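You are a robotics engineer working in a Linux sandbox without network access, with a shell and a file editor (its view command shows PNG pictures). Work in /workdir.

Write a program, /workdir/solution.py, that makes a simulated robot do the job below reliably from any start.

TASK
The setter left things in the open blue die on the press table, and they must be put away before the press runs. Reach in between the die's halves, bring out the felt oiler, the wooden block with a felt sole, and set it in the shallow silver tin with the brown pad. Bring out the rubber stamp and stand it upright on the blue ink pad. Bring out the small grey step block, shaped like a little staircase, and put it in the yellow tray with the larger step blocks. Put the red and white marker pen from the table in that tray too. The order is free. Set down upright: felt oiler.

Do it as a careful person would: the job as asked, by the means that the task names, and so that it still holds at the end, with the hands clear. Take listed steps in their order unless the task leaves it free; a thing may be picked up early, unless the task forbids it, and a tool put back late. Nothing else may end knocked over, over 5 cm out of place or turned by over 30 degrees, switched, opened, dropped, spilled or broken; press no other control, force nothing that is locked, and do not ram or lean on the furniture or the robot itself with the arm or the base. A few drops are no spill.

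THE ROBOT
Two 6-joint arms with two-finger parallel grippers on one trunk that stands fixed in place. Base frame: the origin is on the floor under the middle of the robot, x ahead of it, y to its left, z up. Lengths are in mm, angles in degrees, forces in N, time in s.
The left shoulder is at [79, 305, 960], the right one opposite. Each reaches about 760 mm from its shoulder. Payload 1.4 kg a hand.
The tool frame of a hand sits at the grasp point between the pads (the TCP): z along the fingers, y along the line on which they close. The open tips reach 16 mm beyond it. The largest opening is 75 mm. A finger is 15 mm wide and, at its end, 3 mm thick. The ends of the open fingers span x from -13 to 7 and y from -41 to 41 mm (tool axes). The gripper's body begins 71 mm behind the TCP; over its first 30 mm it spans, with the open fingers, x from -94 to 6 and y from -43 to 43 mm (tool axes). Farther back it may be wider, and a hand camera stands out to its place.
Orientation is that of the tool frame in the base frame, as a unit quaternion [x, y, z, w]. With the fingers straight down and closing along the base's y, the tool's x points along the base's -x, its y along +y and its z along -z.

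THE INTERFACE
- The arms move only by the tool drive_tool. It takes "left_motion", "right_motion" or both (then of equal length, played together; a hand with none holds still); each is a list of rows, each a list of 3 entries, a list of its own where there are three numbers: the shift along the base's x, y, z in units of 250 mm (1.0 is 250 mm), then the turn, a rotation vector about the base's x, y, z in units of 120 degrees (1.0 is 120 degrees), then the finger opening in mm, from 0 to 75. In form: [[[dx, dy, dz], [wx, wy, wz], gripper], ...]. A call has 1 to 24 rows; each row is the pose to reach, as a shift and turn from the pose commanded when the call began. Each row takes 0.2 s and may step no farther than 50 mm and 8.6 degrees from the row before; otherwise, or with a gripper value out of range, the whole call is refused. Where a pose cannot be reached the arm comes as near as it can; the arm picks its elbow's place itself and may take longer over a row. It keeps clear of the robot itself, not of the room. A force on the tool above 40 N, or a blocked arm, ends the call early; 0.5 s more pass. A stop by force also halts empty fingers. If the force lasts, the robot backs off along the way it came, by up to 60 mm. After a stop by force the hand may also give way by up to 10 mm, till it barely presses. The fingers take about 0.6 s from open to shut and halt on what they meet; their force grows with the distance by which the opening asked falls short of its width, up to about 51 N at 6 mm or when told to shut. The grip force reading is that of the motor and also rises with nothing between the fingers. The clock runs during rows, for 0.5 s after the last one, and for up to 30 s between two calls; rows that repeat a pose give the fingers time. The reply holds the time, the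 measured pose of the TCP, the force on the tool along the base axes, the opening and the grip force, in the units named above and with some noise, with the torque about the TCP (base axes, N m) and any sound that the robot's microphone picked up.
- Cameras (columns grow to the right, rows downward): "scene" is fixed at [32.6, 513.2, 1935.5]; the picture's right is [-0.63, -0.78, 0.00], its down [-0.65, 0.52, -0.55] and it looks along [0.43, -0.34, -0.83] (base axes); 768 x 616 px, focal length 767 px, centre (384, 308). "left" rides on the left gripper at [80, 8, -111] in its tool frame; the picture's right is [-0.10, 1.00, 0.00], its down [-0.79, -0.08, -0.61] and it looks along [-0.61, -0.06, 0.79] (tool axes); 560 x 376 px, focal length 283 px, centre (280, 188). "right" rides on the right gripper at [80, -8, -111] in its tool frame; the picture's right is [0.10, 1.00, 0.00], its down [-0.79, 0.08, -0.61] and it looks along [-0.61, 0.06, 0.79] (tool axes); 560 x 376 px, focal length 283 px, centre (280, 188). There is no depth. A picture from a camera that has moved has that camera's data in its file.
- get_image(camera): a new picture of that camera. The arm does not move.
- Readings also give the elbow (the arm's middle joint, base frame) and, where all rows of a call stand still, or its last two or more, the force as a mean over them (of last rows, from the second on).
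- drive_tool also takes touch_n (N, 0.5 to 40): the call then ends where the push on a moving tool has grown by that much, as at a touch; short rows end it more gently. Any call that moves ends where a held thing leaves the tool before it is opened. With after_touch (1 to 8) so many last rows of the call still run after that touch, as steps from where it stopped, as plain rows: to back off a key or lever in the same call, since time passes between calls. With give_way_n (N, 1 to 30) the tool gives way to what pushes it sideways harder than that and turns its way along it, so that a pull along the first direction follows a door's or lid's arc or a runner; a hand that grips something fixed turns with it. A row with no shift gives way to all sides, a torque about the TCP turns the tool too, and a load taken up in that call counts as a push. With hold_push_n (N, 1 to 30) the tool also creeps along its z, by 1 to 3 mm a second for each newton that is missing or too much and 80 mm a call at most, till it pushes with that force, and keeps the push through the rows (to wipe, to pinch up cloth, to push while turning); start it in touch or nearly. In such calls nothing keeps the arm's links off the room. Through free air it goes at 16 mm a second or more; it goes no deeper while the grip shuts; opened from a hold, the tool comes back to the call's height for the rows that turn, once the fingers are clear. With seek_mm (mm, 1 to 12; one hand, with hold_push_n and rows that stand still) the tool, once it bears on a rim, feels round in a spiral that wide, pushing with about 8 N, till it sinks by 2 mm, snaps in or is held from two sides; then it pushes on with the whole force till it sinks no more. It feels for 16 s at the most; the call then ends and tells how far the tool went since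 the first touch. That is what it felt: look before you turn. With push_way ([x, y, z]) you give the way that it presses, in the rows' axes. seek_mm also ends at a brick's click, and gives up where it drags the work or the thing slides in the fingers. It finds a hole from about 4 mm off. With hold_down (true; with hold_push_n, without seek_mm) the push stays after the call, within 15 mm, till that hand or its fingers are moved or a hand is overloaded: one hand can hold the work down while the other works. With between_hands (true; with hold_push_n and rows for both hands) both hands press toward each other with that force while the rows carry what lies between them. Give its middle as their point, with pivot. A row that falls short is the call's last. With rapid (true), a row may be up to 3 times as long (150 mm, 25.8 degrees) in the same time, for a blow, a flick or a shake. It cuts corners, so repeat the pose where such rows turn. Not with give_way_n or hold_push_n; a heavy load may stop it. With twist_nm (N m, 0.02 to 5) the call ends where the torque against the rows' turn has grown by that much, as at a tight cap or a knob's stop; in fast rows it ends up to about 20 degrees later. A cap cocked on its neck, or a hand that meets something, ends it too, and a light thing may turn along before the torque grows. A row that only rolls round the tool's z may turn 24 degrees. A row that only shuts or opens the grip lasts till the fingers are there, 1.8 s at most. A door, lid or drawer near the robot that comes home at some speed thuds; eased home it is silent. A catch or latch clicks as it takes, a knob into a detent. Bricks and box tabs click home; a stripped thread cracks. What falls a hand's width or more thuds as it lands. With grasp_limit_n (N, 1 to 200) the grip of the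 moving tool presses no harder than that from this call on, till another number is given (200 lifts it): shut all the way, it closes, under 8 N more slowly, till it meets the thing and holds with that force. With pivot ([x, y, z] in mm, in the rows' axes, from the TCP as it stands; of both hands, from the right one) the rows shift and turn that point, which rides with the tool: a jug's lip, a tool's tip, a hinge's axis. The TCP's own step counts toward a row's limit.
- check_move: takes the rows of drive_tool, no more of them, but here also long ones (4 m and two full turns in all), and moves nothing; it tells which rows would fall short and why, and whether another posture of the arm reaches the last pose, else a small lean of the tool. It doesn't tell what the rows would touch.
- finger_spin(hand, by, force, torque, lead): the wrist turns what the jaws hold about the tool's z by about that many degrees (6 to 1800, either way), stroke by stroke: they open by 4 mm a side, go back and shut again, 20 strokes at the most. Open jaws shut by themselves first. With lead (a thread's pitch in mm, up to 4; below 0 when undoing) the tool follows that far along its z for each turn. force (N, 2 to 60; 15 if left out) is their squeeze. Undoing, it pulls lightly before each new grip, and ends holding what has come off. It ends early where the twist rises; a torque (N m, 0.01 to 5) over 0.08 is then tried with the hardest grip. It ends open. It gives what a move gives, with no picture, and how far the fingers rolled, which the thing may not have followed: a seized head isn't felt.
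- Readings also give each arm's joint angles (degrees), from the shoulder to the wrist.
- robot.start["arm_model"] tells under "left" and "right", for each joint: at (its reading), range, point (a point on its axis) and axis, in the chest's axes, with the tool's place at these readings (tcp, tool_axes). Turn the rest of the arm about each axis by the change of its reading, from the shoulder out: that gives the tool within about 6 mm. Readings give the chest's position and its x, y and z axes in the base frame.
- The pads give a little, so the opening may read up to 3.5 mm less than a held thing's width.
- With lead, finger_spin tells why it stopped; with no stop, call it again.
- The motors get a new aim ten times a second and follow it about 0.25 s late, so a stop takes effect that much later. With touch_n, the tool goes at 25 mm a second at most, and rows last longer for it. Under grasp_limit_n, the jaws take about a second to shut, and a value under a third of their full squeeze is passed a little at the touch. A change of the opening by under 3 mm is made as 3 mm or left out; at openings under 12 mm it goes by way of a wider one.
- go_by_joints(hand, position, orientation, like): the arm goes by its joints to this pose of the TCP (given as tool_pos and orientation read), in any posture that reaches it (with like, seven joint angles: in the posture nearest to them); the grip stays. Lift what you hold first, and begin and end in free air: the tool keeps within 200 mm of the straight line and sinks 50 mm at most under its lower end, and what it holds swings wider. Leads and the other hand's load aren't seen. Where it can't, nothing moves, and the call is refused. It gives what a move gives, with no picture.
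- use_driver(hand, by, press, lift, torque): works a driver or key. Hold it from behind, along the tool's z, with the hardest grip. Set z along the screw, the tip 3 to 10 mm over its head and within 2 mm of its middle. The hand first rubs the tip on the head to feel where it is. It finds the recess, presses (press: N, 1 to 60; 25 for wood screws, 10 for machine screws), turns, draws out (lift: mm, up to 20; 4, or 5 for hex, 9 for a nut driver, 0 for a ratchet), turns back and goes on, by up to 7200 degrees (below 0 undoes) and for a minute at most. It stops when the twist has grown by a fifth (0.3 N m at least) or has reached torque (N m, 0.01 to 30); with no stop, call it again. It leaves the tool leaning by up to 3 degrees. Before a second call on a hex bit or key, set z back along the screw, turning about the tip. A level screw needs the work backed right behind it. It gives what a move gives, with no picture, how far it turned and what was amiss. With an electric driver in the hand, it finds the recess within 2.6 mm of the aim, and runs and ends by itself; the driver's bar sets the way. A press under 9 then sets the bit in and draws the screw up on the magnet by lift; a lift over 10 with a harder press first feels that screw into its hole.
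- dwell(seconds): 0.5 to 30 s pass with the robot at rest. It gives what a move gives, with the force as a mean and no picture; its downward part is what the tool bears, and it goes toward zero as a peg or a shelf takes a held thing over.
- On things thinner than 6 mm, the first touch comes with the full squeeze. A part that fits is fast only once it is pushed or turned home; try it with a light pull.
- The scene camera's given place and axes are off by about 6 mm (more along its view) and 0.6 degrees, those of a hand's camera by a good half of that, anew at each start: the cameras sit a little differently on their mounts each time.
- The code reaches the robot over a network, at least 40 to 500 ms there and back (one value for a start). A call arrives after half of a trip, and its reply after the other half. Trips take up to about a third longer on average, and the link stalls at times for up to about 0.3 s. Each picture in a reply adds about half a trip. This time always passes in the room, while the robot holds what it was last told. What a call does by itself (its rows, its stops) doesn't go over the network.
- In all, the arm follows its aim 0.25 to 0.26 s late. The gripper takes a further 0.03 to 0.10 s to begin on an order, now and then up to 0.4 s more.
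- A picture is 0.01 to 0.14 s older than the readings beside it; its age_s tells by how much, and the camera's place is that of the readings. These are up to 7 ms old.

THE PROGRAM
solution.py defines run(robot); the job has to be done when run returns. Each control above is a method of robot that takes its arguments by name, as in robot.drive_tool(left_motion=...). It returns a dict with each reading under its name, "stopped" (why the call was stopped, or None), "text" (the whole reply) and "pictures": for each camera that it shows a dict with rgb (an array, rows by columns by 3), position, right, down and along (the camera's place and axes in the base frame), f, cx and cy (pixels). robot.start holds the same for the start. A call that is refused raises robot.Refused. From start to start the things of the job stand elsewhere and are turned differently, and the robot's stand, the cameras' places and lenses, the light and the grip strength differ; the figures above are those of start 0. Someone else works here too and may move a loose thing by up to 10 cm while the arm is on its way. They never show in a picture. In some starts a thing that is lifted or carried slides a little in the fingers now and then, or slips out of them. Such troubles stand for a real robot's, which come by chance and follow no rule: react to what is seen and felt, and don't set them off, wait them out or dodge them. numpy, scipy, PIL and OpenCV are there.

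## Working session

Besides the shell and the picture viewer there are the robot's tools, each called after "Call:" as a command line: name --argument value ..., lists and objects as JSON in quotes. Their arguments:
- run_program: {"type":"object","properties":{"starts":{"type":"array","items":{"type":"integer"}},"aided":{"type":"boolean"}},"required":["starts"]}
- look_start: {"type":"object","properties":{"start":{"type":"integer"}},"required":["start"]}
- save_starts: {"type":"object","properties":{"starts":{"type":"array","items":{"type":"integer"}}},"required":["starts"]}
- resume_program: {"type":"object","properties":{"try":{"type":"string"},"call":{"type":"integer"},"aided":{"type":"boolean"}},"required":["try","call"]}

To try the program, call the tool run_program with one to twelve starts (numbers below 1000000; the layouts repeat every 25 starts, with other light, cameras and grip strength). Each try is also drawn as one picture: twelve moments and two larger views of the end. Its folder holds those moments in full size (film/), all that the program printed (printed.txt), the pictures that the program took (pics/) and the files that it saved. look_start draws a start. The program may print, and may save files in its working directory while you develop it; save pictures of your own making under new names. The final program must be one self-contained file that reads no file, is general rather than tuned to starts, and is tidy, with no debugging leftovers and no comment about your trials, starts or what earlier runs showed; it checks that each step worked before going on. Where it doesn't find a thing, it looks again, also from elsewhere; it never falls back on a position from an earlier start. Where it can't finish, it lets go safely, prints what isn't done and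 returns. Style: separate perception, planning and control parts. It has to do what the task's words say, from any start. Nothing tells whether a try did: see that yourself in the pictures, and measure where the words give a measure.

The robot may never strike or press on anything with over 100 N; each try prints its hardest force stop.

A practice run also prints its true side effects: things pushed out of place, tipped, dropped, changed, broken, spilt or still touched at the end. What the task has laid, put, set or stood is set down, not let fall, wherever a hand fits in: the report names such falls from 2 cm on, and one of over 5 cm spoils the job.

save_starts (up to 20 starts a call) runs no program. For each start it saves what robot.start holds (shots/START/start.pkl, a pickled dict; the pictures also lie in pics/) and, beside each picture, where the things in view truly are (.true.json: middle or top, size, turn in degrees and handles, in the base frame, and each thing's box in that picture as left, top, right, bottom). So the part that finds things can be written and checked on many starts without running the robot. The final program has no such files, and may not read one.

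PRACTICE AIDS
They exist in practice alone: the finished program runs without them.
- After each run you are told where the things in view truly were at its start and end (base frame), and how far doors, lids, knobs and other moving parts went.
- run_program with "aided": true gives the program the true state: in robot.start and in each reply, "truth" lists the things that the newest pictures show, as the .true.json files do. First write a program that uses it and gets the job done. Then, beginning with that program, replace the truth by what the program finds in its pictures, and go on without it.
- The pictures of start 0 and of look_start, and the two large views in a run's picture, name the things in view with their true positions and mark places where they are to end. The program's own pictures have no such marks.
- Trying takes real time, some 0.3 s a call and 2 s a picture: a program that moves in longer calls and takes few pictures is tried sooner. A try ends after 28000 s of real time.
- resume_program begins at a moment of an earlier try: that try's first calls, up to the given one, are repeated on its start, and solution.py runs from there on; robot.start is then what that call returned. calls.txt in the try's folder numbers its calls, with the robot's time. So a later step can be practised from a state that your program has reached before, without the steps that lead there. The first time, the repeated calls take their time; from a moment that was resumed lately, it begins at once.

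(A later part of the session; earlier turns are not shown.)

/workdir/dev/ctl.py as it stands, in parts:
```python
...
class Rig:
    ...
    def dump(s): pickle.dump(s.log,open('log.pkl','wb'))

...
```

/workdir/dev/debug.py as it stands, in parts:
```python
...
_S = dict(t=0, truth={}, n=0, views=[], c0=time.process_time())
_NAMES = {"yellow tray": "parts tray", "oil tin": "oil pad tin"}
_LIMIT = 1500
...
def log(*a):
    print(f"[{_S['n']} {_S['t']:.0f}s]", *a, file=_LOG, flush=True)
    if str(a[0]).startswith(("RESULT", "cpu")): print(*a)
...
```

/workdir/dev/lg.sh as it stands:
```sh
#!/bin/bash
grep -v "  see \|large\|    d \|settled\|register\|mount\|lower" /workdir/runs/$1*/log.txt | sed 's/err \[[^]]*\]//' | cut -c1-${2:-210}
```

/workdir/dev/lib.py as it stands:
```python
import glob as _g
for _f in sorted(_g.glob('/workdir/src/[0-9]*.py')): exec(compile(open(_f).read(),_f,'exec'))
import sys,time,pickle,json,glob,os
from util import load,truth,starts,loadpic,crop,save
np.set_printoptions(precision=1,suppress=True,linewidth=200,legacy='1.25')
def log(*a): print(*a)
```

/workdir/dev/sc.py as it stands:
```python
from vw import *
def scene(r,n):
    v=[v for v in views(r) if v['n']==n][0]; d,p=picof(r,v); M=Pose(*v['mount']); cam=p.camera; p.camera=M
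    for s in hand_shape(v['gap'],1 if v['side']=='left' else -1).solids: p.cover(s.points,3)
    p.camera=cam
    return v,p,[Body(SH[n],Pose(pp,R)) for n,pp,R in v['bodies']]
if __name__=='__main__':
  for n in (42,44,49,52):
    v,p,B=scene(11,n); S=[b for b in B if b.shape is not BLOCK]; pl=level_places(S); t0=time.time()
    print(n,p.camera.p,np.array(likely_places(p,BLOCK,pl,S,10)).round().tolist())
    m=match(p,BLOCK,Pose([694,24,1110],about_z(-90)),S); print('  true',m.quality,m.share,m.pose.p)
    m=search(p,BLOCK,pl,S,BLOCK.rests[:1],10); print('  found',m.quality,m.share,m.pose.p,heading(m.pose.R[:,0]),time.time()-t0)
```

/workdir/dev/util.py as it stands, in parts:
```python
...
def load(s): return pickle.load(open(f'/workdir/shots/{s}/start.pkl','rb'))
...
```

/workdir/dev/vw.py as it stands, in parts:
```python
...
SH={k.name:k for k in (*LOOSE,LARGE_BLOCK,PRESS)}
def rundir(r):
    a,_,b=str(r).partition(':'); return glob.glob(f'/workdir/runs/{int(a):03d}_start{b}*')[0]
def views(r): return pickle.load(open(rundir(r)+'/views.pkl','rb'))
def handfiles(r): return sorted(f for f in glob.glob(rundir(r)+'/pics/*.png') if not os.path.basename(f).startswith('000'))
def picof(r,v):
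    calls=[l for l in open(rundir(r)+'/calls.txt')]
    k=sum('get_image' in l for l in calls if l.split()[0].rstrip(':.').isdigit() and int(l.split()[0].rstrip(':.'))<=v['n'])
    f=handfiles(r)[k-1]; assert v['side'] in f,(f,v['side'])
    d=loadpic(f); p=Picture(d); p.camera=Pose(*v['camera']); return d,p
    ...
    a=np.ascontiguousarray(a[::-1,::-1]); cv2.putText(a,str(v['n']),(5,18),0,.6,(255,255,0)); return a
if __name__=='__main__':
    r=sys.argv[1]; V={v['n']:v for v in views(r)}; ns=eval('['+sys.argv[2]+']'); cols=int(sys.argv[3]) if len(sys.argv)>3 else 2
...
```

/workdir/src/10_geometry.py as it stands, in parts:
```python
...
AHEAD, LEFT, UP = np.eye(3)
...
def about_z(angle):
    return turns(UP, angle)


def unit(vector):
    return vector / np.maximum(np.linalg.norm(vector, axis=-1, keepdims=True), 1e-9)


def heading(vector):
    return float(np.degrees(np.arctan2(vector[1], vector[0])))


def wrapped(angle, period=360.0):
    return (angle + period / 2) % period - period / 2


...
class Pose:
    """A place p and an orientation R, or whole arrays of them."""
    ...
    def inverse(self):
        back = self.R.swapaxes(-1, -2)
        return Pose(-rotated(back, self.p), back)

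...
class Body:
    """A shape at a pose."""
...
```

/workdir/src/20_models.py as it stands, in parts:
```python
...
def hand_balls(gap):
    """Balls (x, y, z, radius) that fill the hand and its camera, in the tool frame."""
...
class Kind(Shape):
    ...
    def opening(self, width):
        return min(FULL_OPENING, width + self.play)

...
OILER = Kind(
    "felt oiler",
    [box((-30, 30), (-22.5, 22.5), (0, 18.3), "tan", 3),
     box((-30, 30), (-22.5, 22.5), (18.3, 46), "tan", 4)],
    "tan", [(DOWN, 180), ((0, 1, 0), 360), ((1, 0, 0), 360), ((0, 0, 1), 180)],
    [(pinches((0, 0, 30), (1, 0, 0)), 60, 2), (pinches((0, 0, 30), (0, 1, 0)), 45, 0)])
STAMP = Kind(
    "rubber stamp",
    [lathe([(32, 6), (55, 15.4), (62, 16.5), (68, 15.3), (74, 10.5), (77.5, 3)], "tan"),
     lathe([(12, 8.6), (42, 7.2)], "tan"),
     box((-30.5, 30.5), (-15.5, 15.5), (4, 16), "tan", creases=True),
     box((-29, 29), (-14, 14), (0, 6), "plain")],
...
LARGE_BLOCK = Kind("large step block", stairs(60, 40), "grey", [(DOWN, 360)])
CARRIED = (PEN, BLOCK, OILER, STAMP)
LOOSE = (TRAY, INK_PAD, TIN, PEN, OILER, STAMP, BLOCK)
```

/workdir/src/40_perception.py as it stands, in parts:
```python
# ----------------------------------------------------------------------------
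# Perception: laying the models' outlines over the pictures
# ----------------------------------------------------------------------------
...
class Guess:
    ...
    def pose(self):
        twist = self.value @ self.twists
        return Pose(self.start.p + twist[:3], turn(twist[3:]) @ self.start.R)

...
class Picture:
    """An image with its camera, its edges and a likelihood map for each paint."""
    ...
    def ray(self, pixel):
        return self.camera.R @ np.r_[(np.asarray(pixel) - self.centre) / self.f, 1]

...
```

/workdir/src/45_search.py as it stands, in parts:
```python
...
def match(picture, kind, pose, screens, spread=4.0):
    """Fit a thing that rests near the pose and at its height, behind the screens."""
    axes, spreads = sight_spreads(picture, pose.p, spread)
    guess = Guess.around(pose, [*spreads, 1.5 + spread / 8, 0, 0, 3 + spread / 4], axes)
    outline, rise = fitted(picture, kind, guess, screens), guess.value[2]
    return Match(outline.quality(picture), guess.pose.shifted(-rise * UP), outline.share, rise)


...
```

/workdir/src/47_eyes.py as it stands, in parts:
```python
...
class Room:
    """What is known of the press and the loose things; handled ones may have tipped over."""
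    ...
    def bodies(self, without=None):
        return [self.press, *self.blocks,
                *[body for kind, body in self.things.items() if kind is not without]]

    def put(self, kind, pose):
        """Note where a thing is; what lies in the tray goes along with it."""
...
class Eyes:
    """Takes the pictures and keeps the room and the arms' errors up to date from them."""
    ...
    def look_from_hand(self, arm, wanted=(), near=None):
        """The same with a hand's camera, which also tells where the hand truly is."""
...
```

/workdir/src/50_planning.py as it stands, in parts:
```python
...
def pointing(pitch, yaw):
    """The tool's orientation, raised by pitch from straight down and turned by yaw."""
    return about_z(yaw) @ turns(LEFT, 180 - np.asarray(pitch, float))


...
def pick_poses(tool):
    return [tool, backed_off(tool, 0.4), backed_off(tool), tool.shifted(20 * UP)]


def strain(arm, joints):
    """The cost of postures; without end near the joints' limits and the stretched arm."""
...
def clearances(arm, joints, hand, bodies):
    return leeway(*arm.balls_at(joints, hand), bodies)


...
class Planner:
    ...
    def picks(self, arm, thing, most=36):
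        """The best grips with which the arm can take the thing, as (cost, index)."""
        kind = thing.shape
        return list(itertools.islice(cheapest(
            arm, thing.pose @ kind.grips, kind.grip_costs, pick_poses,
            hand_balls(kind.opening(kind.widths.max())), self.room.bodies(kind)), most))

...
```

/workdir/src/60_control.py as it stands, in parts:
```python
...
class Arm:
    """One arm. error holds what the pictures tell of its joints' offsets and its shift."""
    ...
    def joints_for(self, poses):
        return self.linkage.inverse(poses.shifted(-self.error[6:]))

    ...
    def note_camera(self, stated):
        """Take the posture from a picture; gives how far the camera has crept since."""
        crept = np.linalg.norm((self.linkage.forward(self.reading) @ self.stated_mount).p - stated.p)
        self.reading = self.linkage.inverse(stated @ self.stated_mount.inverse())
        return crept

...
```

View /workdir/runs/013_start7/film.png

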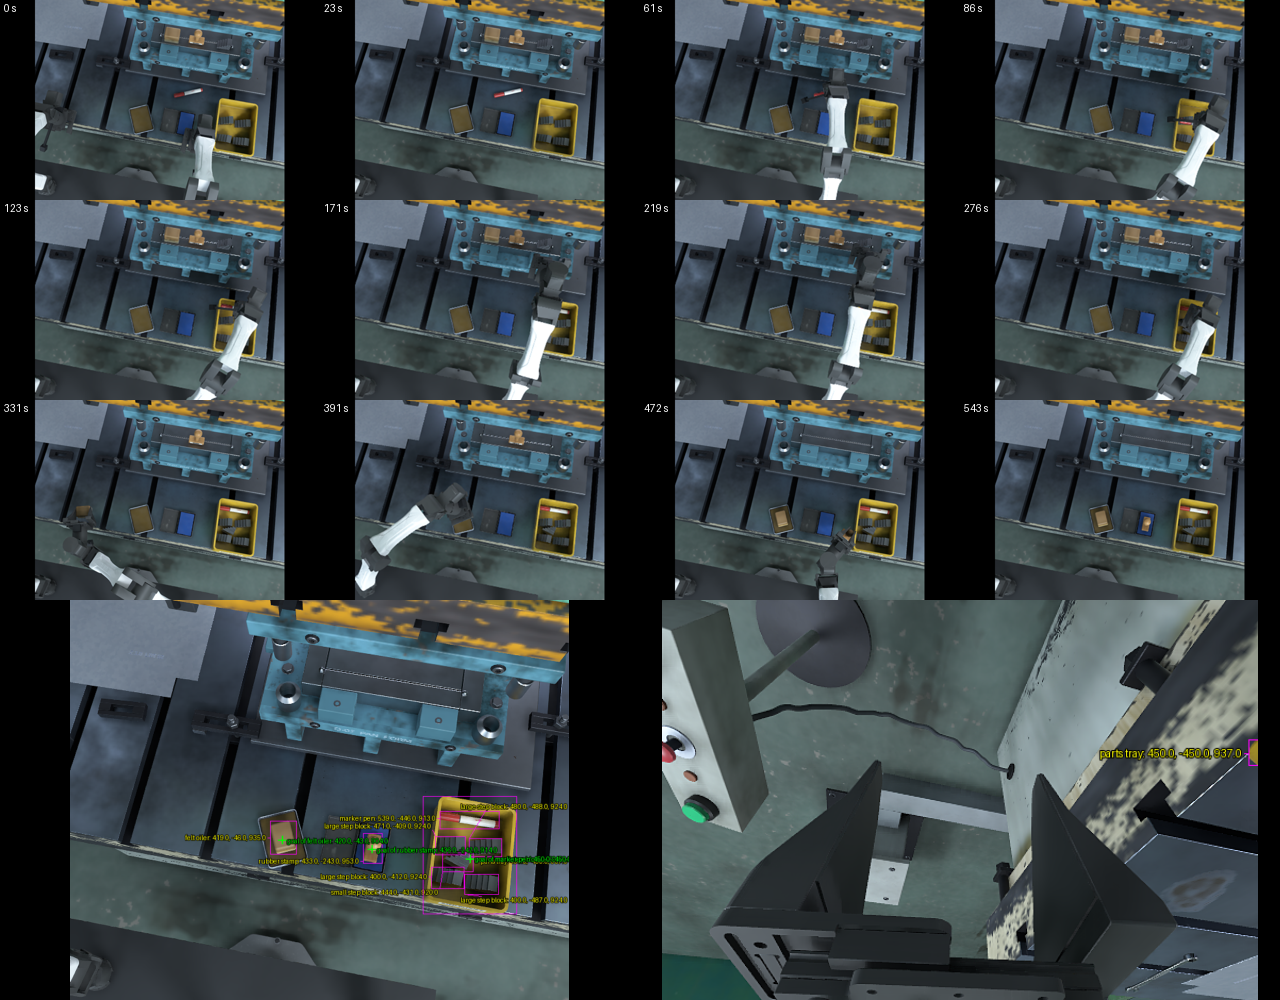

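```bash
cd /workdir/dev; export OMP_NUM_THREADS=1 OPENBLAS_NUM_THREADS=1; python - <<'E'
from sc import *
v,p,B=scene('12:4',32); r1=unit(p.ray((9,259))); c1=p.camera.p
M=Pose(*v['mount']); cam=Pose(np.array([79,-305,0])+250*about_z(-80)[:,0]+1015*UP,pointing(5,-80))@M
p.camera=cam; r2=unit(p.ray((33,197))); c2=cam.p
t=np.linalg.lstsq(np.c_[r1,-r2],c2-c1,rcond=None)[0]; print(c1+t[0]*r1,c2+t[1]*r2)
z=(c2+t[1]*r2)[2]
for u in((75,218),(101,203),(42,8),(10,0),(145,20)):
    r=p.ray(u); print(u,c2+r*(z-10-c2[2])/r[2],c2+r*(0-c2[2])/r[2])
E
python vw.py 13:7 54,57,62,66,71,89,168,171 2 1.3
```

```text
[-253.9 -973.4  742.4] [-257.9 -964.5  734.4]
(75, 218) [ -199.4 -1023.3   724.4] [ -748.1 -2049.2     0. ]
(101, 203) [-139.2 -958.1  724.4] [ -577.4 -1864.2     0. ]
(42, 8) [-159.4 -612.8  724.4] [-634.7 -885.5    0. ]
(10, 0) [-193.9 -614.1  724.4] [-732.4 -889.1    0. ]
(145, 20) [ -40.1 -592.3  724.4] [-296.5 -827.4    0. ]
```

View /workdir/dev/a.png

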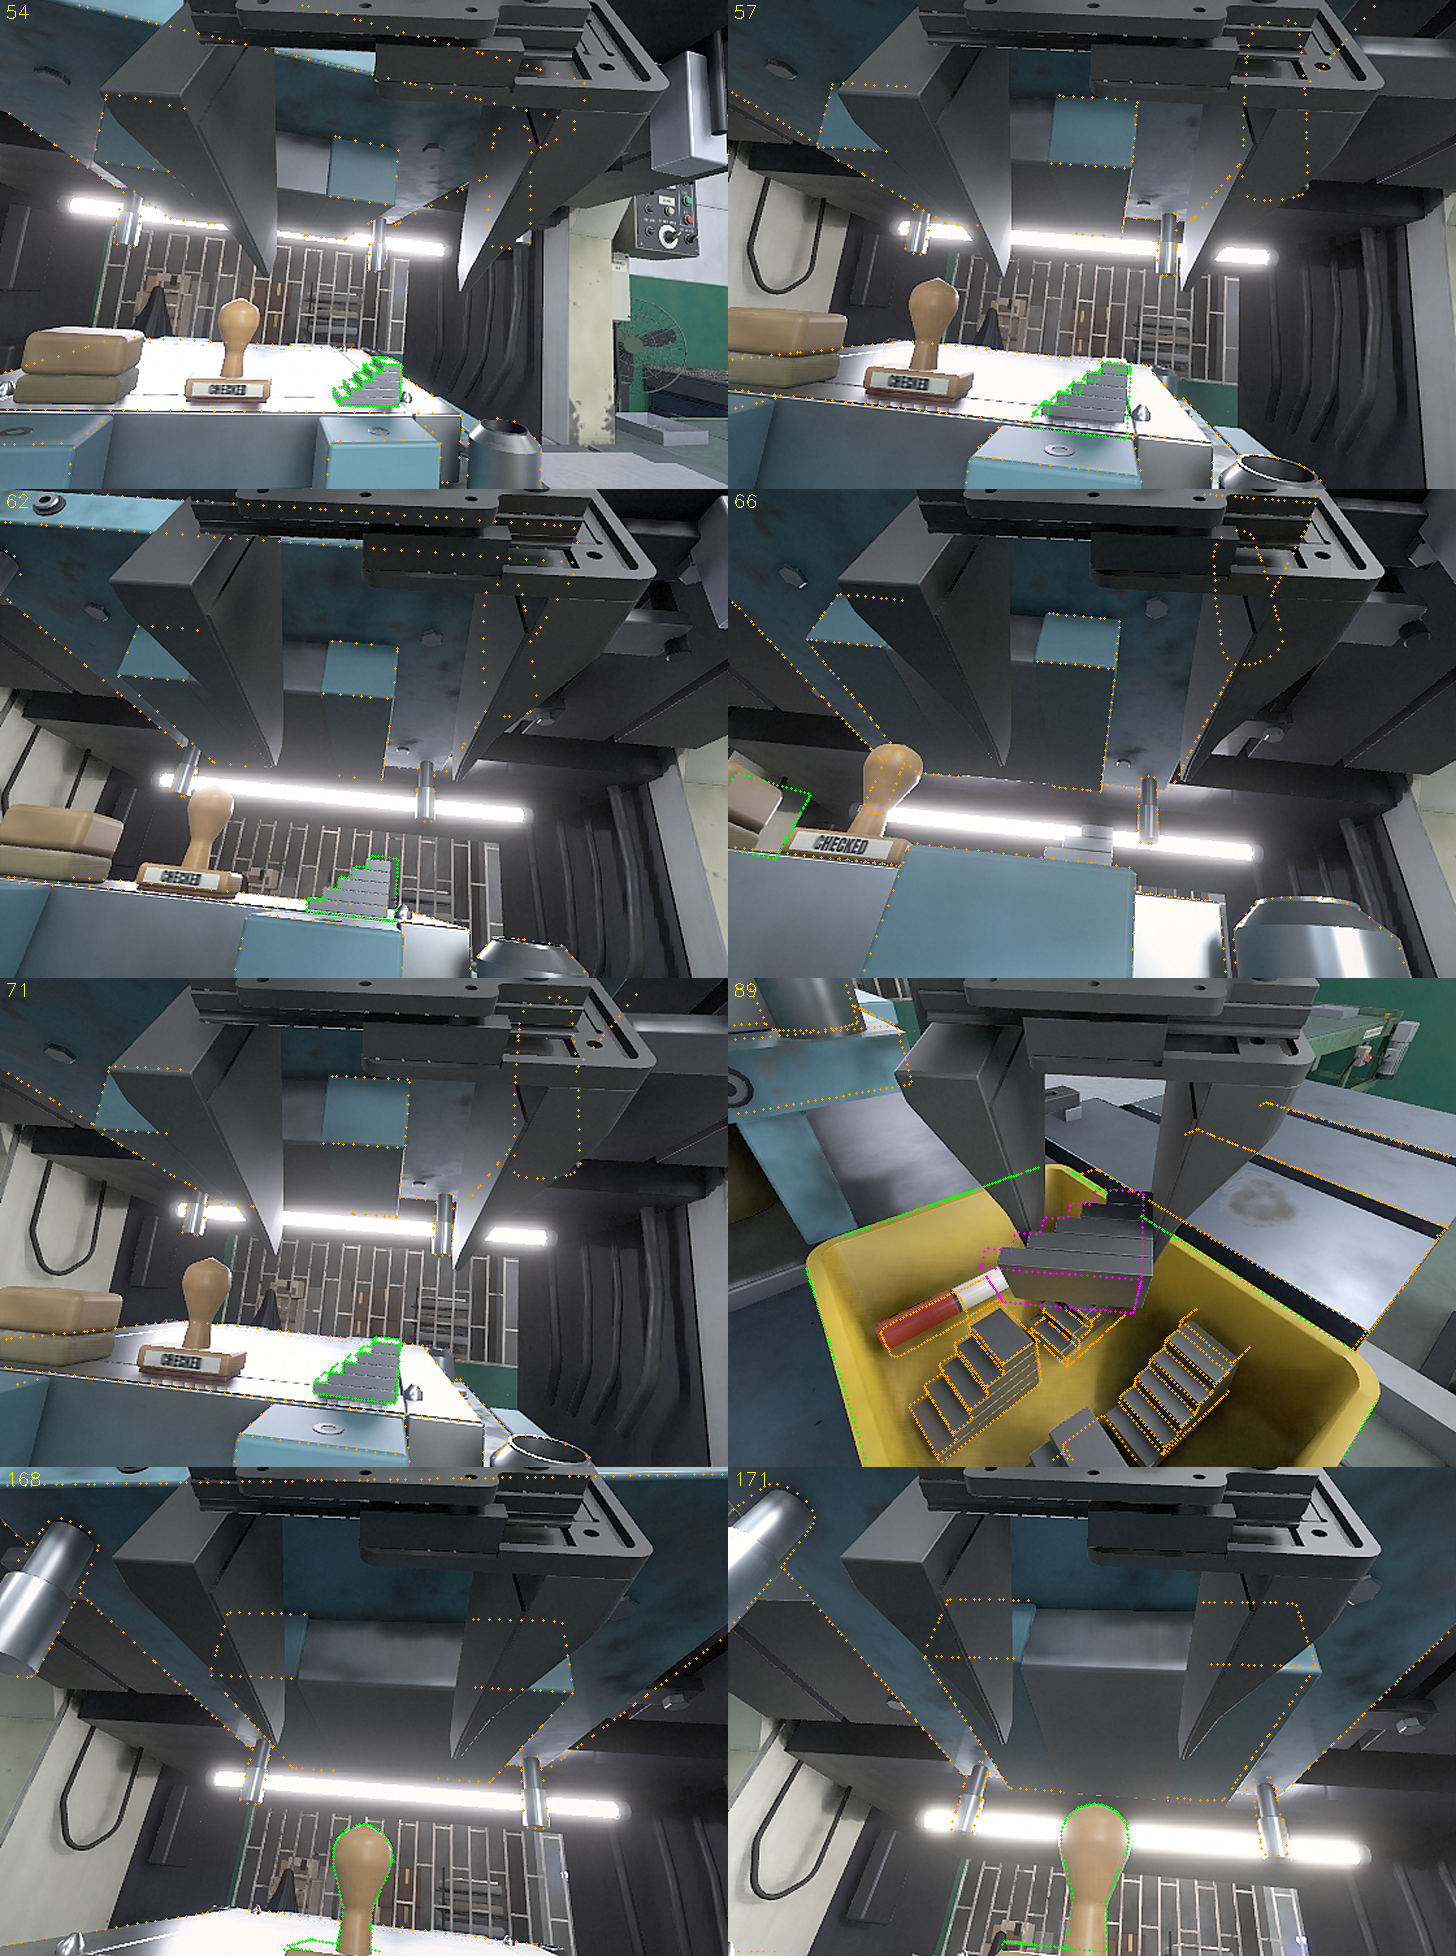

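```bash
cd /workdir/dev; export OMP_NUM_THREADS=1 OPENBLAS_NUM_THREADS=1; cat > st.py <<'E'
# planner state from a recorded view
from sc import *
import re
class R:
    def __init__(s,d): s.start=d
def errors(r):
    E={}
    for l in open(rundir(r)+'/log.txt'):
        m=re.match(r'\[(\d+) \d+s\]\s+view (\w+) \w+ err \[([^]]*)\]',l)
        if m: E[int(m[1])]=(m[2],np.array(m[3].split(),float))
    return E
def state(r,n):
    s=int(rundir(r).split('start')[-1]); d=load(s if os.path.exists(f'/workdir/shots/{s}') else s%25); arms=[Arm(R(d),h) for h in('left','right')]
    V=views(r); v=[v for v in V if v['n']==n][0]; B=[Body(SH[k],Pose(p,Rm)) for k,p,Rm in v['bodies']]
    room=Room(B[0])
    for b in B[1:]:
        if b.shape is LARGE_BLOCK: room.blocks.append(b)
        else: room.things[b.shape]=b
    for a in arms:
        a.mount=Pose([80,8*a.mirror,-111],np.array([[-.098*a.mirror,-.787,-.609],[.995,-.078*a.mirror,-.06*a.mirror],[0,-.612,.791]]))
        for k,(side,e) in errors(r).items():
            if k<=n and side==a.side: a.error=e
        if a.side==v['side']:
            a.mount=Pose(*v['mount']); a.reading=a.joints_for(Pose(*v['camera'])@a.mount.inverse())-a.error[:6]; a.gap=v['gap']
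            if v['held']: a.held=Body(SH[v['held'][0]],Pose(*v['held'][1:]))
    return room,arms,Planner(room,arms)
def lean(T): return np.degrees(np.arccos(-T.R[...,2,2])).round()
E
python - <<'E'
from st import *
for r,n,k,ai in (('13:0',130,STAMP,0),('13:7',102,OILER,1),('13:0',134,STAMP,0)):
    room,arms,pl=state(r,n); a=arms[ai]; th=room.things[k]; print(r,n,room.press.pose.p,th.pose.p,heading(th.pose.R[:,0]),a.error, a.linkage.low,a.linkage.high)
    P=pl.picks(a,th); print(len(P),[(round(c),lean(th.pose@k.grips[i])) for c,i in P[:12]])
    T=th.pose@k.grips; J=a.joints_for(T); ok=np.isfinite(strain(a,J)); print(ok.sum())
    for i in np.flatnonzero(ok&(np.abs(J[:,5])<20)&(np.abs(J[:,4]-90)<25))[:12]:
        js=np.stack([a.joints_for(p) for p in pick_poses(T[i])]); sl=clearances(a,np.nan_to_num(js),hand_balls(k.opening(k.widths.max())),room.bodies(k))
        print('  ',lean(T[i]),J[i],strain(a,js),sl.min(1),sl.argmin(1))
E
```

```text
13:0 130 [655.2 281.7 900. ] [ 747.8  280.6 1110. ] 88.34686646691316 [ 0.3  1.  -1.4  4.4 -0.  -1.1 10.5  4.3 -0.7] [-148.  -88.    2.  -88.    2. -118.] [173. 118. 175.  88. 178. 118.]
0 []
63
   135.0 [  2.1  55.4  66.8 -77.2  90.3  -0.3] [1.3 inf inf 0.8] [-34.5 -37.1 -46.9 -49.5] [76 77 77 77]
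   130.0 [  2.1  51.1  70.7 -71.8  90.3  -0.3] [0.6 1.1 inf 0.4] [-32.2 -35.4 -35.  -46.8] [77 76 78 77]
   125.0 [  2.1  47.3  73.1 -65.4  90.4  -0.3] [0.3 0.4 0.9 0.2] [-35.9 -32.6 -24.3 -43.1] [77 77 78 77]
   120.0 [  2.1  44.   74.3 -58.3  90.4  -0.2] [0.1 0.1 0.3 0.1] [-40.8 -39.2  -9.3 -38.2] [77 77 78 77]
   115.0 [  2.1  41.3  74.2 -50.5  90.4  -0.2] [0.1 0.1 0.1 0.1] [-46.7 -27.7   4.9 -32.3] [77 78 78 77]
   110.0 [  2.1  39.3  72.8 -42.1  90.4  -0.2] [0.  0.  0.  0.1] [-38.3 -15.8  16.4 -25.4] [78 78  0 77]
   105.0 [  2.1  38.   70.  -33.1  90.4  -0.1] [0.  0.  0.  0.1] [-27.8  -4.6  16.4 -17.6] [78 78  0 77]
   100.0 [  2.1  37.6  65.9 -23.5  90.5  -0.1] [0.1 0.  0.  0.1] [-18.    5.6  16.4  -8.9] [78 78  0 77]
   95.0 [  2.1  38.2  60.  -13.3  90.5  -0. ] [0.1 0.1 0.  0.3] [-9.  14.9 16.4  0.7] [78 78  0 77]
   90.0 [ 2.1 40.2 51.9 -2.1 90.5 -0. ] [0.3 0.1 0.  0.8] [-0.9 16.4 16.4 11. ] [78  0  0 77]
   85.0 [ 2.1 44.3 39.8 10.8 90.5  0. ] [1.2 0.4 0.1 inf] [ 6.3 16.4  6.9 16.4] [78  0 13  0]
   135.0 [ -2.   57.6  63.1 -77.2  76.9  13.5] [1.4 inf inf 1. ] [-34.5 -37.1 -46.9 -49.5] [76 77 77 77]
13:7 102 [ 656.4 -218.6  900. ] [ 750. -114. 1110.] 92.09783798067252 [-0.5 -0.1  1.   1.1 -2.5  2.4 14.  -9.7 -2.4] [-148.  -88.    2.  -88.    2. -118.] [173. 118. 175.  88. 178. 118.]
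0 []
11
   140.0 [ 19.6  74.2  40.1 -75.7 101.1 -13.6] [2.3 2.2 inf 2.4] [-60.  -68.  -70.5 -40. ] [77 77 77 77]
   135.0 [ 19.8  67.6  49.5 -73.5 102.5 -12.8] [1.2 1.4 inf 1.1] [-58.5 -65.1 -53.6 -38.5] [77 77 77 77]
   130.0 [ 20.1  62.4  55.6 -69.4 103.7 -11.8] [0.7 0.8 1.6 0.7] [-55.8 -60.7 -35.8 -35.8] [77 77 77 77]
   125.0 [ 20.2  58.   59.6 -64.1 104.8 -10.7] [0.5 0.5 0.6 0.5] [-52.1 -48.5 -15.4 -33.2] [77 77 77 76]
   120.0 [ 20.4  54.4  61.9 -57.6 105.8  -9.4] [0.4 0.4 0.4 0.4] [-47.2 -33.7  -2.1 -32.8] [77 77 47 77]
   115.0 [ 20.5  51.4  62.7 -50.3 106.6  -8. ] [0.4 0.3 0.3 0.4] [-41.3 -21.9   4.4 -38.7] [77 77 52 77]
   110.0 [ 20.6  49.2  61.9 -42.1 107.3  -6.5] [0.4 0.3 0.3 0.5] [-34.4 -12.2  12.4 -40.6] [77 77 52 77]
   105.0 [ 20.6  47.8  59.6 -33.1 107.9  -5. ] [0.4 0.4 0.4 0.6] [-30.   -1.1  14.7 -30. ] [77 77  0 77]
   100.0 [ 20.6  47.3  55.5 -23.3 108.2  -3.3] [0.6 0.4 0.4 0.8] [-20.2   8.7  14.7 -20.2] [77 77  0 77]
   95.0 [ 20.5  48.1  49.2 -12.5 108.4  -1.7] [0.8 0.6 0.5 1.5] [-11.2  14.7  14.7 -11.2] [77  0  0 77]
   90.0 [ 20.4  50.9  39.2  -0.1 108.3  -0. ] [2.  1.1 0.8 inf] [-3.1 14.7 14.7 -3.1] [77  0  0 77]
13:0 134 [655.2 281.7 900. ] [ 747.5  280.7 1110. ] 88.74439268337306 [ 0.4  0.9 -1.4  4.5 -0.3 -1.1 10.8  4.5 -1.3] [-148.  -88.    2.  -88.    2. -118.] [173. 118. 175.  88. 178. 118.]
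1 [(11, 90.0)]
62
   135.0 [  2.2  55.2  67.1 -77.3  90.7  -0.7] [1.3 inf inf 0.8] [-34.5 -37.1 -46.9 -49.5] [76 77 77 77]
   130.0 [  2.2  50.9  70.9 -71.8  90.7  -0.6] [0.6 1.1 inf 0.4] [-32.2 -35.4 -34.6 -46.8] [77 76 78 77]
   125.0 [  2.2  47.1  73.4 -65.4  90.8  -0.6] [0.3 0.4 0.9 0.2] [-35.9 -32.6 -23.8 -43.1] [77 77 78 77]
   120.0 [  2.2  43.8  74.5 -58.3  90.9  -0.5] [0.1 0.2 0.3 0.1] [-40.8 -39.2  -8.8 -38.2] [77 77 78 77]
   115.0 [  2.3  41.1  74.4 -50.5  90.9  -0.4] [0.1 0.1 0.1 0.1] [-46.7 -27.3   5.3 -32.3] [77 78 78 77]
   110.0 [  2.3  39.1  72.9 -42.1  90.9  -0.3] [0.  0.  0.  0.1] [-37.9 -15.3  15.8 -25.4] [78 78  0 77]
   105.0 [  2.3  37.9  70.2 -33.1  91.   -0.3] [0.  0.  0.  0.1] [-27.3  -4.2  15.8 -17.6] [78 78  0 77]
   100.0 [  2.3  37.4  66.  -23.5  91.   -0.2] [0.1 0.  0.  0.1] [-17.6   6.1  15.8  -8.9] [78 78  0 77]
   95.0 [  2.3  38.1  60.2 -13.2  91.   -0.1] [0.1 0.1 0.  0.3] [-8.6 15.4 15.8  0.7] [78 78  0 77]
   90.0 [ 2.2 40.  52.1 -2.1 91.  -0. ] [0.3 0.1 0.  0.8] [-0.4 15.8 15.8 11. ] [78  0  0 77]
   85.0 [ 2.2 44.1 40.1 10.8 91.   0.1] [1.2 0.4 0.1 inf] [ 6.8 15.8  7.3 15.8] [78  0 13  0]
   135.0 [ -1.9  57.2  63.6 -77.3  77.3  13.1] [1.4 inf inf 1. ] [-34.5 -37.1 -46.9 -49.5] [76 77 77 77]
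```

```bash
cd /workdir/dev; export OMP_NUM_THREADS=1 OPENBLAS_NUM_THREADS=1; cat > rp.py <<'E'
# replay the hand views of a run through the present perception
from st import *
TN={"yellow tray":"parts tray","oil tin":"oil pad tin"}
import lib
class Rob:
    def get_image(s,camera): return dict(pictures={camera:s.d})
def replay(r,show=True):
    V=views(r); room,arms,pl=state(r,V[0]['n']); rob=Rob(); eyes=Eyes(rob,arms); eyes.room=room; out=[]; G=lib.__dict__; msgs=[]
    G['log']=lambda *a: msgs.append(' '.join(map(str,a))); G['trace']=lambda p,rm,a,reg,seen: msgs.append(('reg',reg,p))
    for a in arms: a.error=np.zeros(9)
    st=V[0]['truth']['rubber stamp'][0]; off=room.press.pose.p-(st-(90,0,249)); prev=V[0]; NV=[]
    for v in V:
        a=arms[v['side']=='right']; rob.d,_=picof(r,v); a.mount=Pose(*v['mount']); a.gap=v['gap']
        a.stated_mount=Pose([80,8*a.mirror,-111],a.mount.R)
        a.stated_mount=stated(r,a); a.note_camera(Picture(rob.d).camera)
        rec={SH[k]:Pose(p,Rm) for k,p,Rm in v['bodies'] if SH[k] in LOOSE}
        a.held=v['held'] and Body(SH[v['held'][0]],Pose(*v['held'][1:]))
        for k in LOOSE:
            t=v['truth'].get(TN.get(k.name,k.name))
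            if k not in rec or (a.held and a.held.shape is k): room.things.pop(k,None)
            elif k in room.things and t is not None and np.linalg.norm(room.things[k].middle-t[0]-off)>40 or k not in room.things and k.name not in v['seen']: room.put(k,rec[k])
        room.blocks=[Body(LARGE_BLOCK,Pose(p,Rm)) for k,p,Rm in v['bodies'] if k==LARGE_BLOCK.name]
        wanted=[SH[k] for k in v['seen'] if SH[k] in CARRIED][-1:] if not a.held else []
        near=rec[wanted[0]].p if wanted else None
        eyes._find_blocks=lambda *a: None
        msgs.clear(); seen=eyes.look_from_hand(a,wanted,near); reg=[m for m in msgs if m[0]=='reg'][0]; p=reg[2]
        es=[]
        for k in seen:
            t=v['truth'].get(TN.get(k.name,k.name))
            if t is not None:
                e=room.things[k].middle-t[0]-off; ya=wrapped(heading(room.things[k].pose.R[:,0])-t[1],180)
                es.append(f"{k.name.split()[-1]} {seen[k].quality:.2f}/{seen[k].share:.1f} {e[0]:.0f},{e[1]:.0f},{ya:.0f}°")
                if k in wanted: out.append((r,v['n'],k.name,*e[:2],ya))
        for k in wanted:
            if k not in seen: es.append('MISSED '+k.name); out.append((r,v['n'],k.name,np.nan,np.nan,np.nan))
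        if show: print(v['n'],v['side'][0],[m.split()[1] for m in msgs if type(m) is str and 'register' in m],[m[7:] for m in msgs if type(m) is str and ('grip' in m or 'miss' in m)],' | '.join(es),flush=True)
        NV.append(dict(v,camera=(np.array(p.camera.p),np.array(p.camera.R)),seen=[k.name for k in seen],held=a.held and (a.held.shape.name,np.array(a.held.pose.p),np.array(a.held.pose.R)),bodies=[(b.shape.name,np.array(b.pose.p),np.array(b.pose.R)) for b in room.bodies()]))
    pickle.dump(NV,open(rundir(r)+'/replay.pkl','wb'))
    return out
_st={}
def stated(r,a):
    if (r,a.side) not in _st:
        s=int(rundir(r).split('start')[-1]); d=load(s if os.path.exists(f'/workdir/shots/{s}') else s%25); b=Arm(R(d),a.side)
        _st[r,a.side]=b.pose.inverse()@Picture(d['pictures'][a.side]).camera
    return _st[r,a.side]
if __name__=='__main__':
    O=[o for r in sys.argv[1].split(',') for o in replay(r,len(sys.argv)<3)]
    for k in CARRIED:
        e=np.abs(np.array([o[3:] for o in O if o[2]==k.name]).reshape(-1,3))
        if len(e): print(k.name,len(e),'missed',np.isnan(e[:,0]).sum(),'median',np.nanmedian(e,0),'p90',np.nanpercentile(e,90,0),'max',np.nanmax(e,0))
E
sed -i "s#def views(r): return pickle.load(open(rundir(r)+'/views.pkl','rb'))#def views(r): return pickle.load(open(rundir(r)+('/replay.pkl' if os.environ.get('RP') else '/views.pkl'),'rb'))#" vw.py
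(timeout 500 python rp.py 13:7,13:0 > t1.txt 2>&1 & timeout 500 python rp.py 12:4,12:2 q > t2.txt 2>&1; wait); cat t1.txt t2.txt | cut -c1-200
```

```text
13 r ['0.66'] [] pen 0.95/0.8 2,-10,-1°
15 r ['0.89'] [] pad 0.76/0.3 6,-9,-1° | pen 0.95/0.9 1,-10,-1°
32 r [] ['0.88 0.76 1 [-1.3  0.   1.8] [ 0.1 -0.7 -0.2]'] tray 0.92/0.5 -7,-11,0°
34 r ['0.66'] ['0.92 0.95 1 [-0.4  0.3  0.5] [ 0.1 -0.2 -0.3]'] 
37 r ['0.89'] ['0.85 0.94 1 [ 0.  0. -0.] [-0.1  0.   0. ]'] tray 0.94/0.5 -2,-3,1°
50 r ['0.52'] ['marker pen 0.0 0.0'] tray 0.94/0.4 0,2,1° | pen 0.92/0.8 -5,4,1°
52 r ['0.81'] ['small step block 0.0 0.0'] block 0.68/1.0 -25,2,-5°
54 r ['0.72'] [] block 0.78/1.0 5,-1,1°
57 r ['0.72'] [] block 0.68/1.0 -16,0,3°
62 r ['0.77'] ['small step block 0.56 0.72'] block 0.79/1.0 -10,-4,-15°
66 r ['0.77'] ['small step block 0.37 0.39'] MISSED small step block
69 r ['0.73'] [] block 0.83/1.0 2,-0,0°
71 r ['0.73'] [] block 0.68/1.0 -23,0,1°
73 r ['0.81'] ['small step block 0.61 0.79'] block 0.73/1.0 -63,-5,-88°
89 r ['0.9'] ['0.62 0.99 9 [-12.6  -2.8   5.9] [ -1.9 -24.3  -0.6]'] tray 0.98/0.5 -3,-4,1° | pen 0.77/0.5 -5,-4,3°
91 r ['0.9'] ['0.88 1.0 1 [-0.  -0.2  0. ] [-0.1  0.1 -0.3]'] tray 0.98/0.5 4,-4,2°
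100 r ['0.86'] ['small step block 0.0 0.0'] tray 0.98/0.4 5,-4,1° | pen 0.91/0.9 2,-2,2° | MISSED small step block
102 r ['0.76'] ['felt oiler 0.0 0.0'] oiler 0.91/1.0 7,6,-2°
104 r ['0.73'] [] oiler 0.90/0.8 -1,2,3°
106 r ['0.74'] [] oiler 0.88/1.0 3,2,4°
108 r ['0.72'] [] oiler 0.81/0.6 -1,1,1°
122 r ['0.74'] ['0.67 0.99 9 [ 0.   0.2 -0. ] [-0.2 -0.3 -0. ]'] 
135 l ['0.87'] ['felt oiler 0.0 0.0'] tin 0.91/0.4 -6,-4,1° | oiler 0.92/1.0 -7,-5,1°
137 l ['0.88'] [] oiler 0.93/1.0 -7,-5,1°
147 l ['0.9'] ['0.87 1.0 1 [-0.  -0.1  0. ] [ 0.2 -0.1 -0. ]'] tray 0.95/0.4 10,-5,7° | tin 0.96/0.5 -5,-7,1°
160 l ['0.91'] ['felt oiler 0.0 0.0'] tray 0.93/0.6 16,-17,2° | tin 0.74/0.9 -5,-6,1° | oiler 0.89/1.0 -4,-8,2°
165 r ['0.82'] ['rubber stamp 0.0 0.0'] stamp 0.81/1.0 -1,2,2°
168 r ['0.49'] [] stamp 0.77/0.5 4,2,3°
171 r ['0.46'] [] stamp 0.83/0.4 13,1,4°
187 r ['0.85'] ['0.73 0.83 9 [ 0.1 -0.1 -0.8] [-0.3 -0.  -0. ]'] 
199 r ['0.87'] ['rubber stamp 0.0 0.0'] pad 0.76/1.0 0,-2,0° | tin 0.65/0.4 -4,-3,-0° | stamp 0.62/1.0 1,-5,1°
202 r ['0.87'] [] tray 0.92/0.3 20,-0,1° | pad 0.85/0.8 -2,-3,0° | tin 0.68/0.4 -7,-4,3° | oiler 0.91/0.5 -6,-1,0° | stamp 0.84/0.6 1,-5,2°
210 r ['0.67'] ['0.82 0.92 1 [-0.2  0.1  0.6] [-0.2 -0.1  0.2]'] tray 0.92/0.3 7,-3,0° | pad 0.83/0.5 -1,-6,1° | tin 0.87/0.4 -5,-5,2° | pen 0.95/0.6 0,1,1°
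218 r ['0.88'] [] tray 0.93/0.5 7,-4,1° | pad 0.63/0.8 -4,-3,-1° | tin 0.88/0.4 -6,-4,2° | pen 0.90/0.6 -1,-1,1° | oiler 0.85/0.6 -3,-1,2° | block 0.65/0.3 20,-12,8°
14 l ['0.78'] [] tin 0.97/0.6 -2,1,-0° | pen 0.96/1.0 0,-1,-0°
17 l ['0.75'] [] tin 0.86/0.9 -1,0,-0° | pen 0.96/1.0 0,-0,-0°
33 l ['0.52'] ['0.89 0.92 1 [-0.2  0.   0.4] [-0.2 -0.2  0. ]'] tray 0.95/0.5 -12,-4,-0°
44 l ['0.86'] ['marker pen 0.0 0.0'] tray 0.95/0.6 -8,-4,-0° | pen 0.92/0.8 -9,-1,-0°
46 l ['0.74'] ['small step block 0.0 0.0'] oiler 0.89/1.0 2,-1,3° | MISSED small step block
49 l ['0.75'] ['small step block 0.0 0.0'] oiler 0.93/1.0 4,-1,1° | block 0.77/1.0 1,-3,0°
51 l ['0.75'] [] block 0.74/1.0 1,-2,-0°
53 l ['0.7'] [] block 0.77/1.0 -0,-2,-1°
71 l ['0.86'] ['0.67 0.77 9 [-1.1 -0.2  2. ] [-0.   0.8 -0. ]'] tray 0.75/0.4 -1,-1,-1°
81 l ['0.65'] [] tray 0.95/0.5 -4,1,-1° | block 0.65/0.6 -1,0,1°
84 l ['0.57'] [] oiler 0.83/1.0 6,-2,-3°
87 l ['0.71'] [] oiler 0.72/1.0 3,0,-1°
98 l ['0.64'] ['0.7 0.93 9 [ 0.1  0.1 -0.2] [0.5 0.2 0.5]'] 
108 l ['0.89'] ['felt oiler 0.0 0.0'] oiler 0.90/0.9 4,1,-1°
110 l ['0.92'] [] oiler 0.90/1.0 4,1,-1°
118 l ['0.89'] ['0.93 0.99 1 [ 0.  -0.1 -0. ] [ 0.2 -0.   0.2]'] tin 0.97/0.7 1,-1,-0°
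128 l ['0.84'] ['felt oiler 0.0 0.0'] pad 0.82/0.5 1,0,-0° | tin 0.74/1.0 -0,-0,-0° | oiler 0.90/1.0 3,0,-0°
130 l ['0.8'] ['rubber stamp 0.0 0.0'] stamp 0.77/1.0 3,-1,-2°
132 l ['0.76'] [] stamp 0.77/1.0 3,-1,-1°
134 l ['0.75'] [] stamp 0.78/1.0 2,-1,-1°
136 l ['0.44'] [] stamp 0.80/0.3 2,-4,-2°
139 l ['0.55'] [] stamp 0.78/0.6 8,-1,2°
154 l ['0.59'] ['0.83 0.93 1 [ 0.   0.2 -0.4] [1.  0.4 0.2]'] 
167 l ['0.73'] ['rubber stamp 0.0 0.0'] stamp 0.90/0.6 1,-1,-1°
169 l ['0.8'] [] stamp 0.85/1.0 0,-1,-0°
179 l ['0.81'] ['0.86 0.92 1 [ 0. -0. -0.] [-0.   0.2  0. ]'] pad 0.88/0.5 -1,3,-1° | tin 0.85/0.6 -1,0,-2° | oiler 0.89/1.0 1,4,-1°
188 l ['0.81'] ['rubber stamp 0.0 0.0'] pad 0.65/0.9 -5,2,-1° | tin 0.84/0.7 -1,1,-1° | oiler 0.88/0.8 1,4,-1° | stamp 0.82/1.0 -0,2,-3°
marker pen 6 missed 0 median [1.5 2.5 0.5] p90 [ 7.  10.2  0.9] max [ 8.6 10.4  1.1]
small step block 14 missed 3 median [10.1  2.   1.4] p90 [24.6  5.1 15.2] max [62.6 11.8 88.5]
felt oiler 12 missed 0 median [3.9 1.8 1.1] p90 [6.8 5.5 3.2] max [7.4 8.  3.5]
rubber stamp 13 missed 0 median [1.6 1.1 1.7] p90 [7.2 4.5 3.3] max [13.4  4.9  3.6]
marker pen 4 missed 0 median [2.6 0.8 1.5] p90 [4.2 2.2 1.6] max [4.8 2.7 1.7]
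small step block 17 missed 4 median [3.2 2.8 0.9] p90 [4.6 4.2 2.4] max [5.  4.4 5.2]
felt oiler 6 missed 0 median [3.3 1.2 0.4] p90 [6.1 2.9 3.6] max [6.1 3.3 4.2]
rubber stamp 8 missed 0 median [2.1 0.4 1. ] p90 [2.7 1.4 1.8] max [3.1 1.4 2.4]
```

```bash
cd /workdir; wc -l src/*.py; ls dev; ls
```

```text
   11 src/00_head.py
  255 src/10_geometry.py
  194 src/20_models.py
   76 src/30_kinematics.py
  306 src/40_perception.py
  140 src/45_search.py
  202 src/47_eyes.py
  275 src/50_planning.py
  161 src/60_control.py
  351 src/70_task.py
 1971 total
D.json
P.pkl
a.png
b.png
b2.py
b3.py
b4.py
ba.py
bench.py
bundle.py
cal.py
calib.py
cams.pkl
ctl.py
debug.py
e1.py
e2.py
e3.py
e4.py
ed.py
ed2.py
fing.py
kin.py
lg.sh
lib.py
mk.sh
mont.py
o1.txt
o2.txt
ov.py
rp.py
sc.py
st.py
t.py
t1.txt
t2.txt
tp.py
tri.py
ts.py
up.py
util.py
vw.py
zoom.py
dev
m0.png
m1.png
m2.png
m3.png
pics
runs
shots
solution.py
src
start0
tab.py
```

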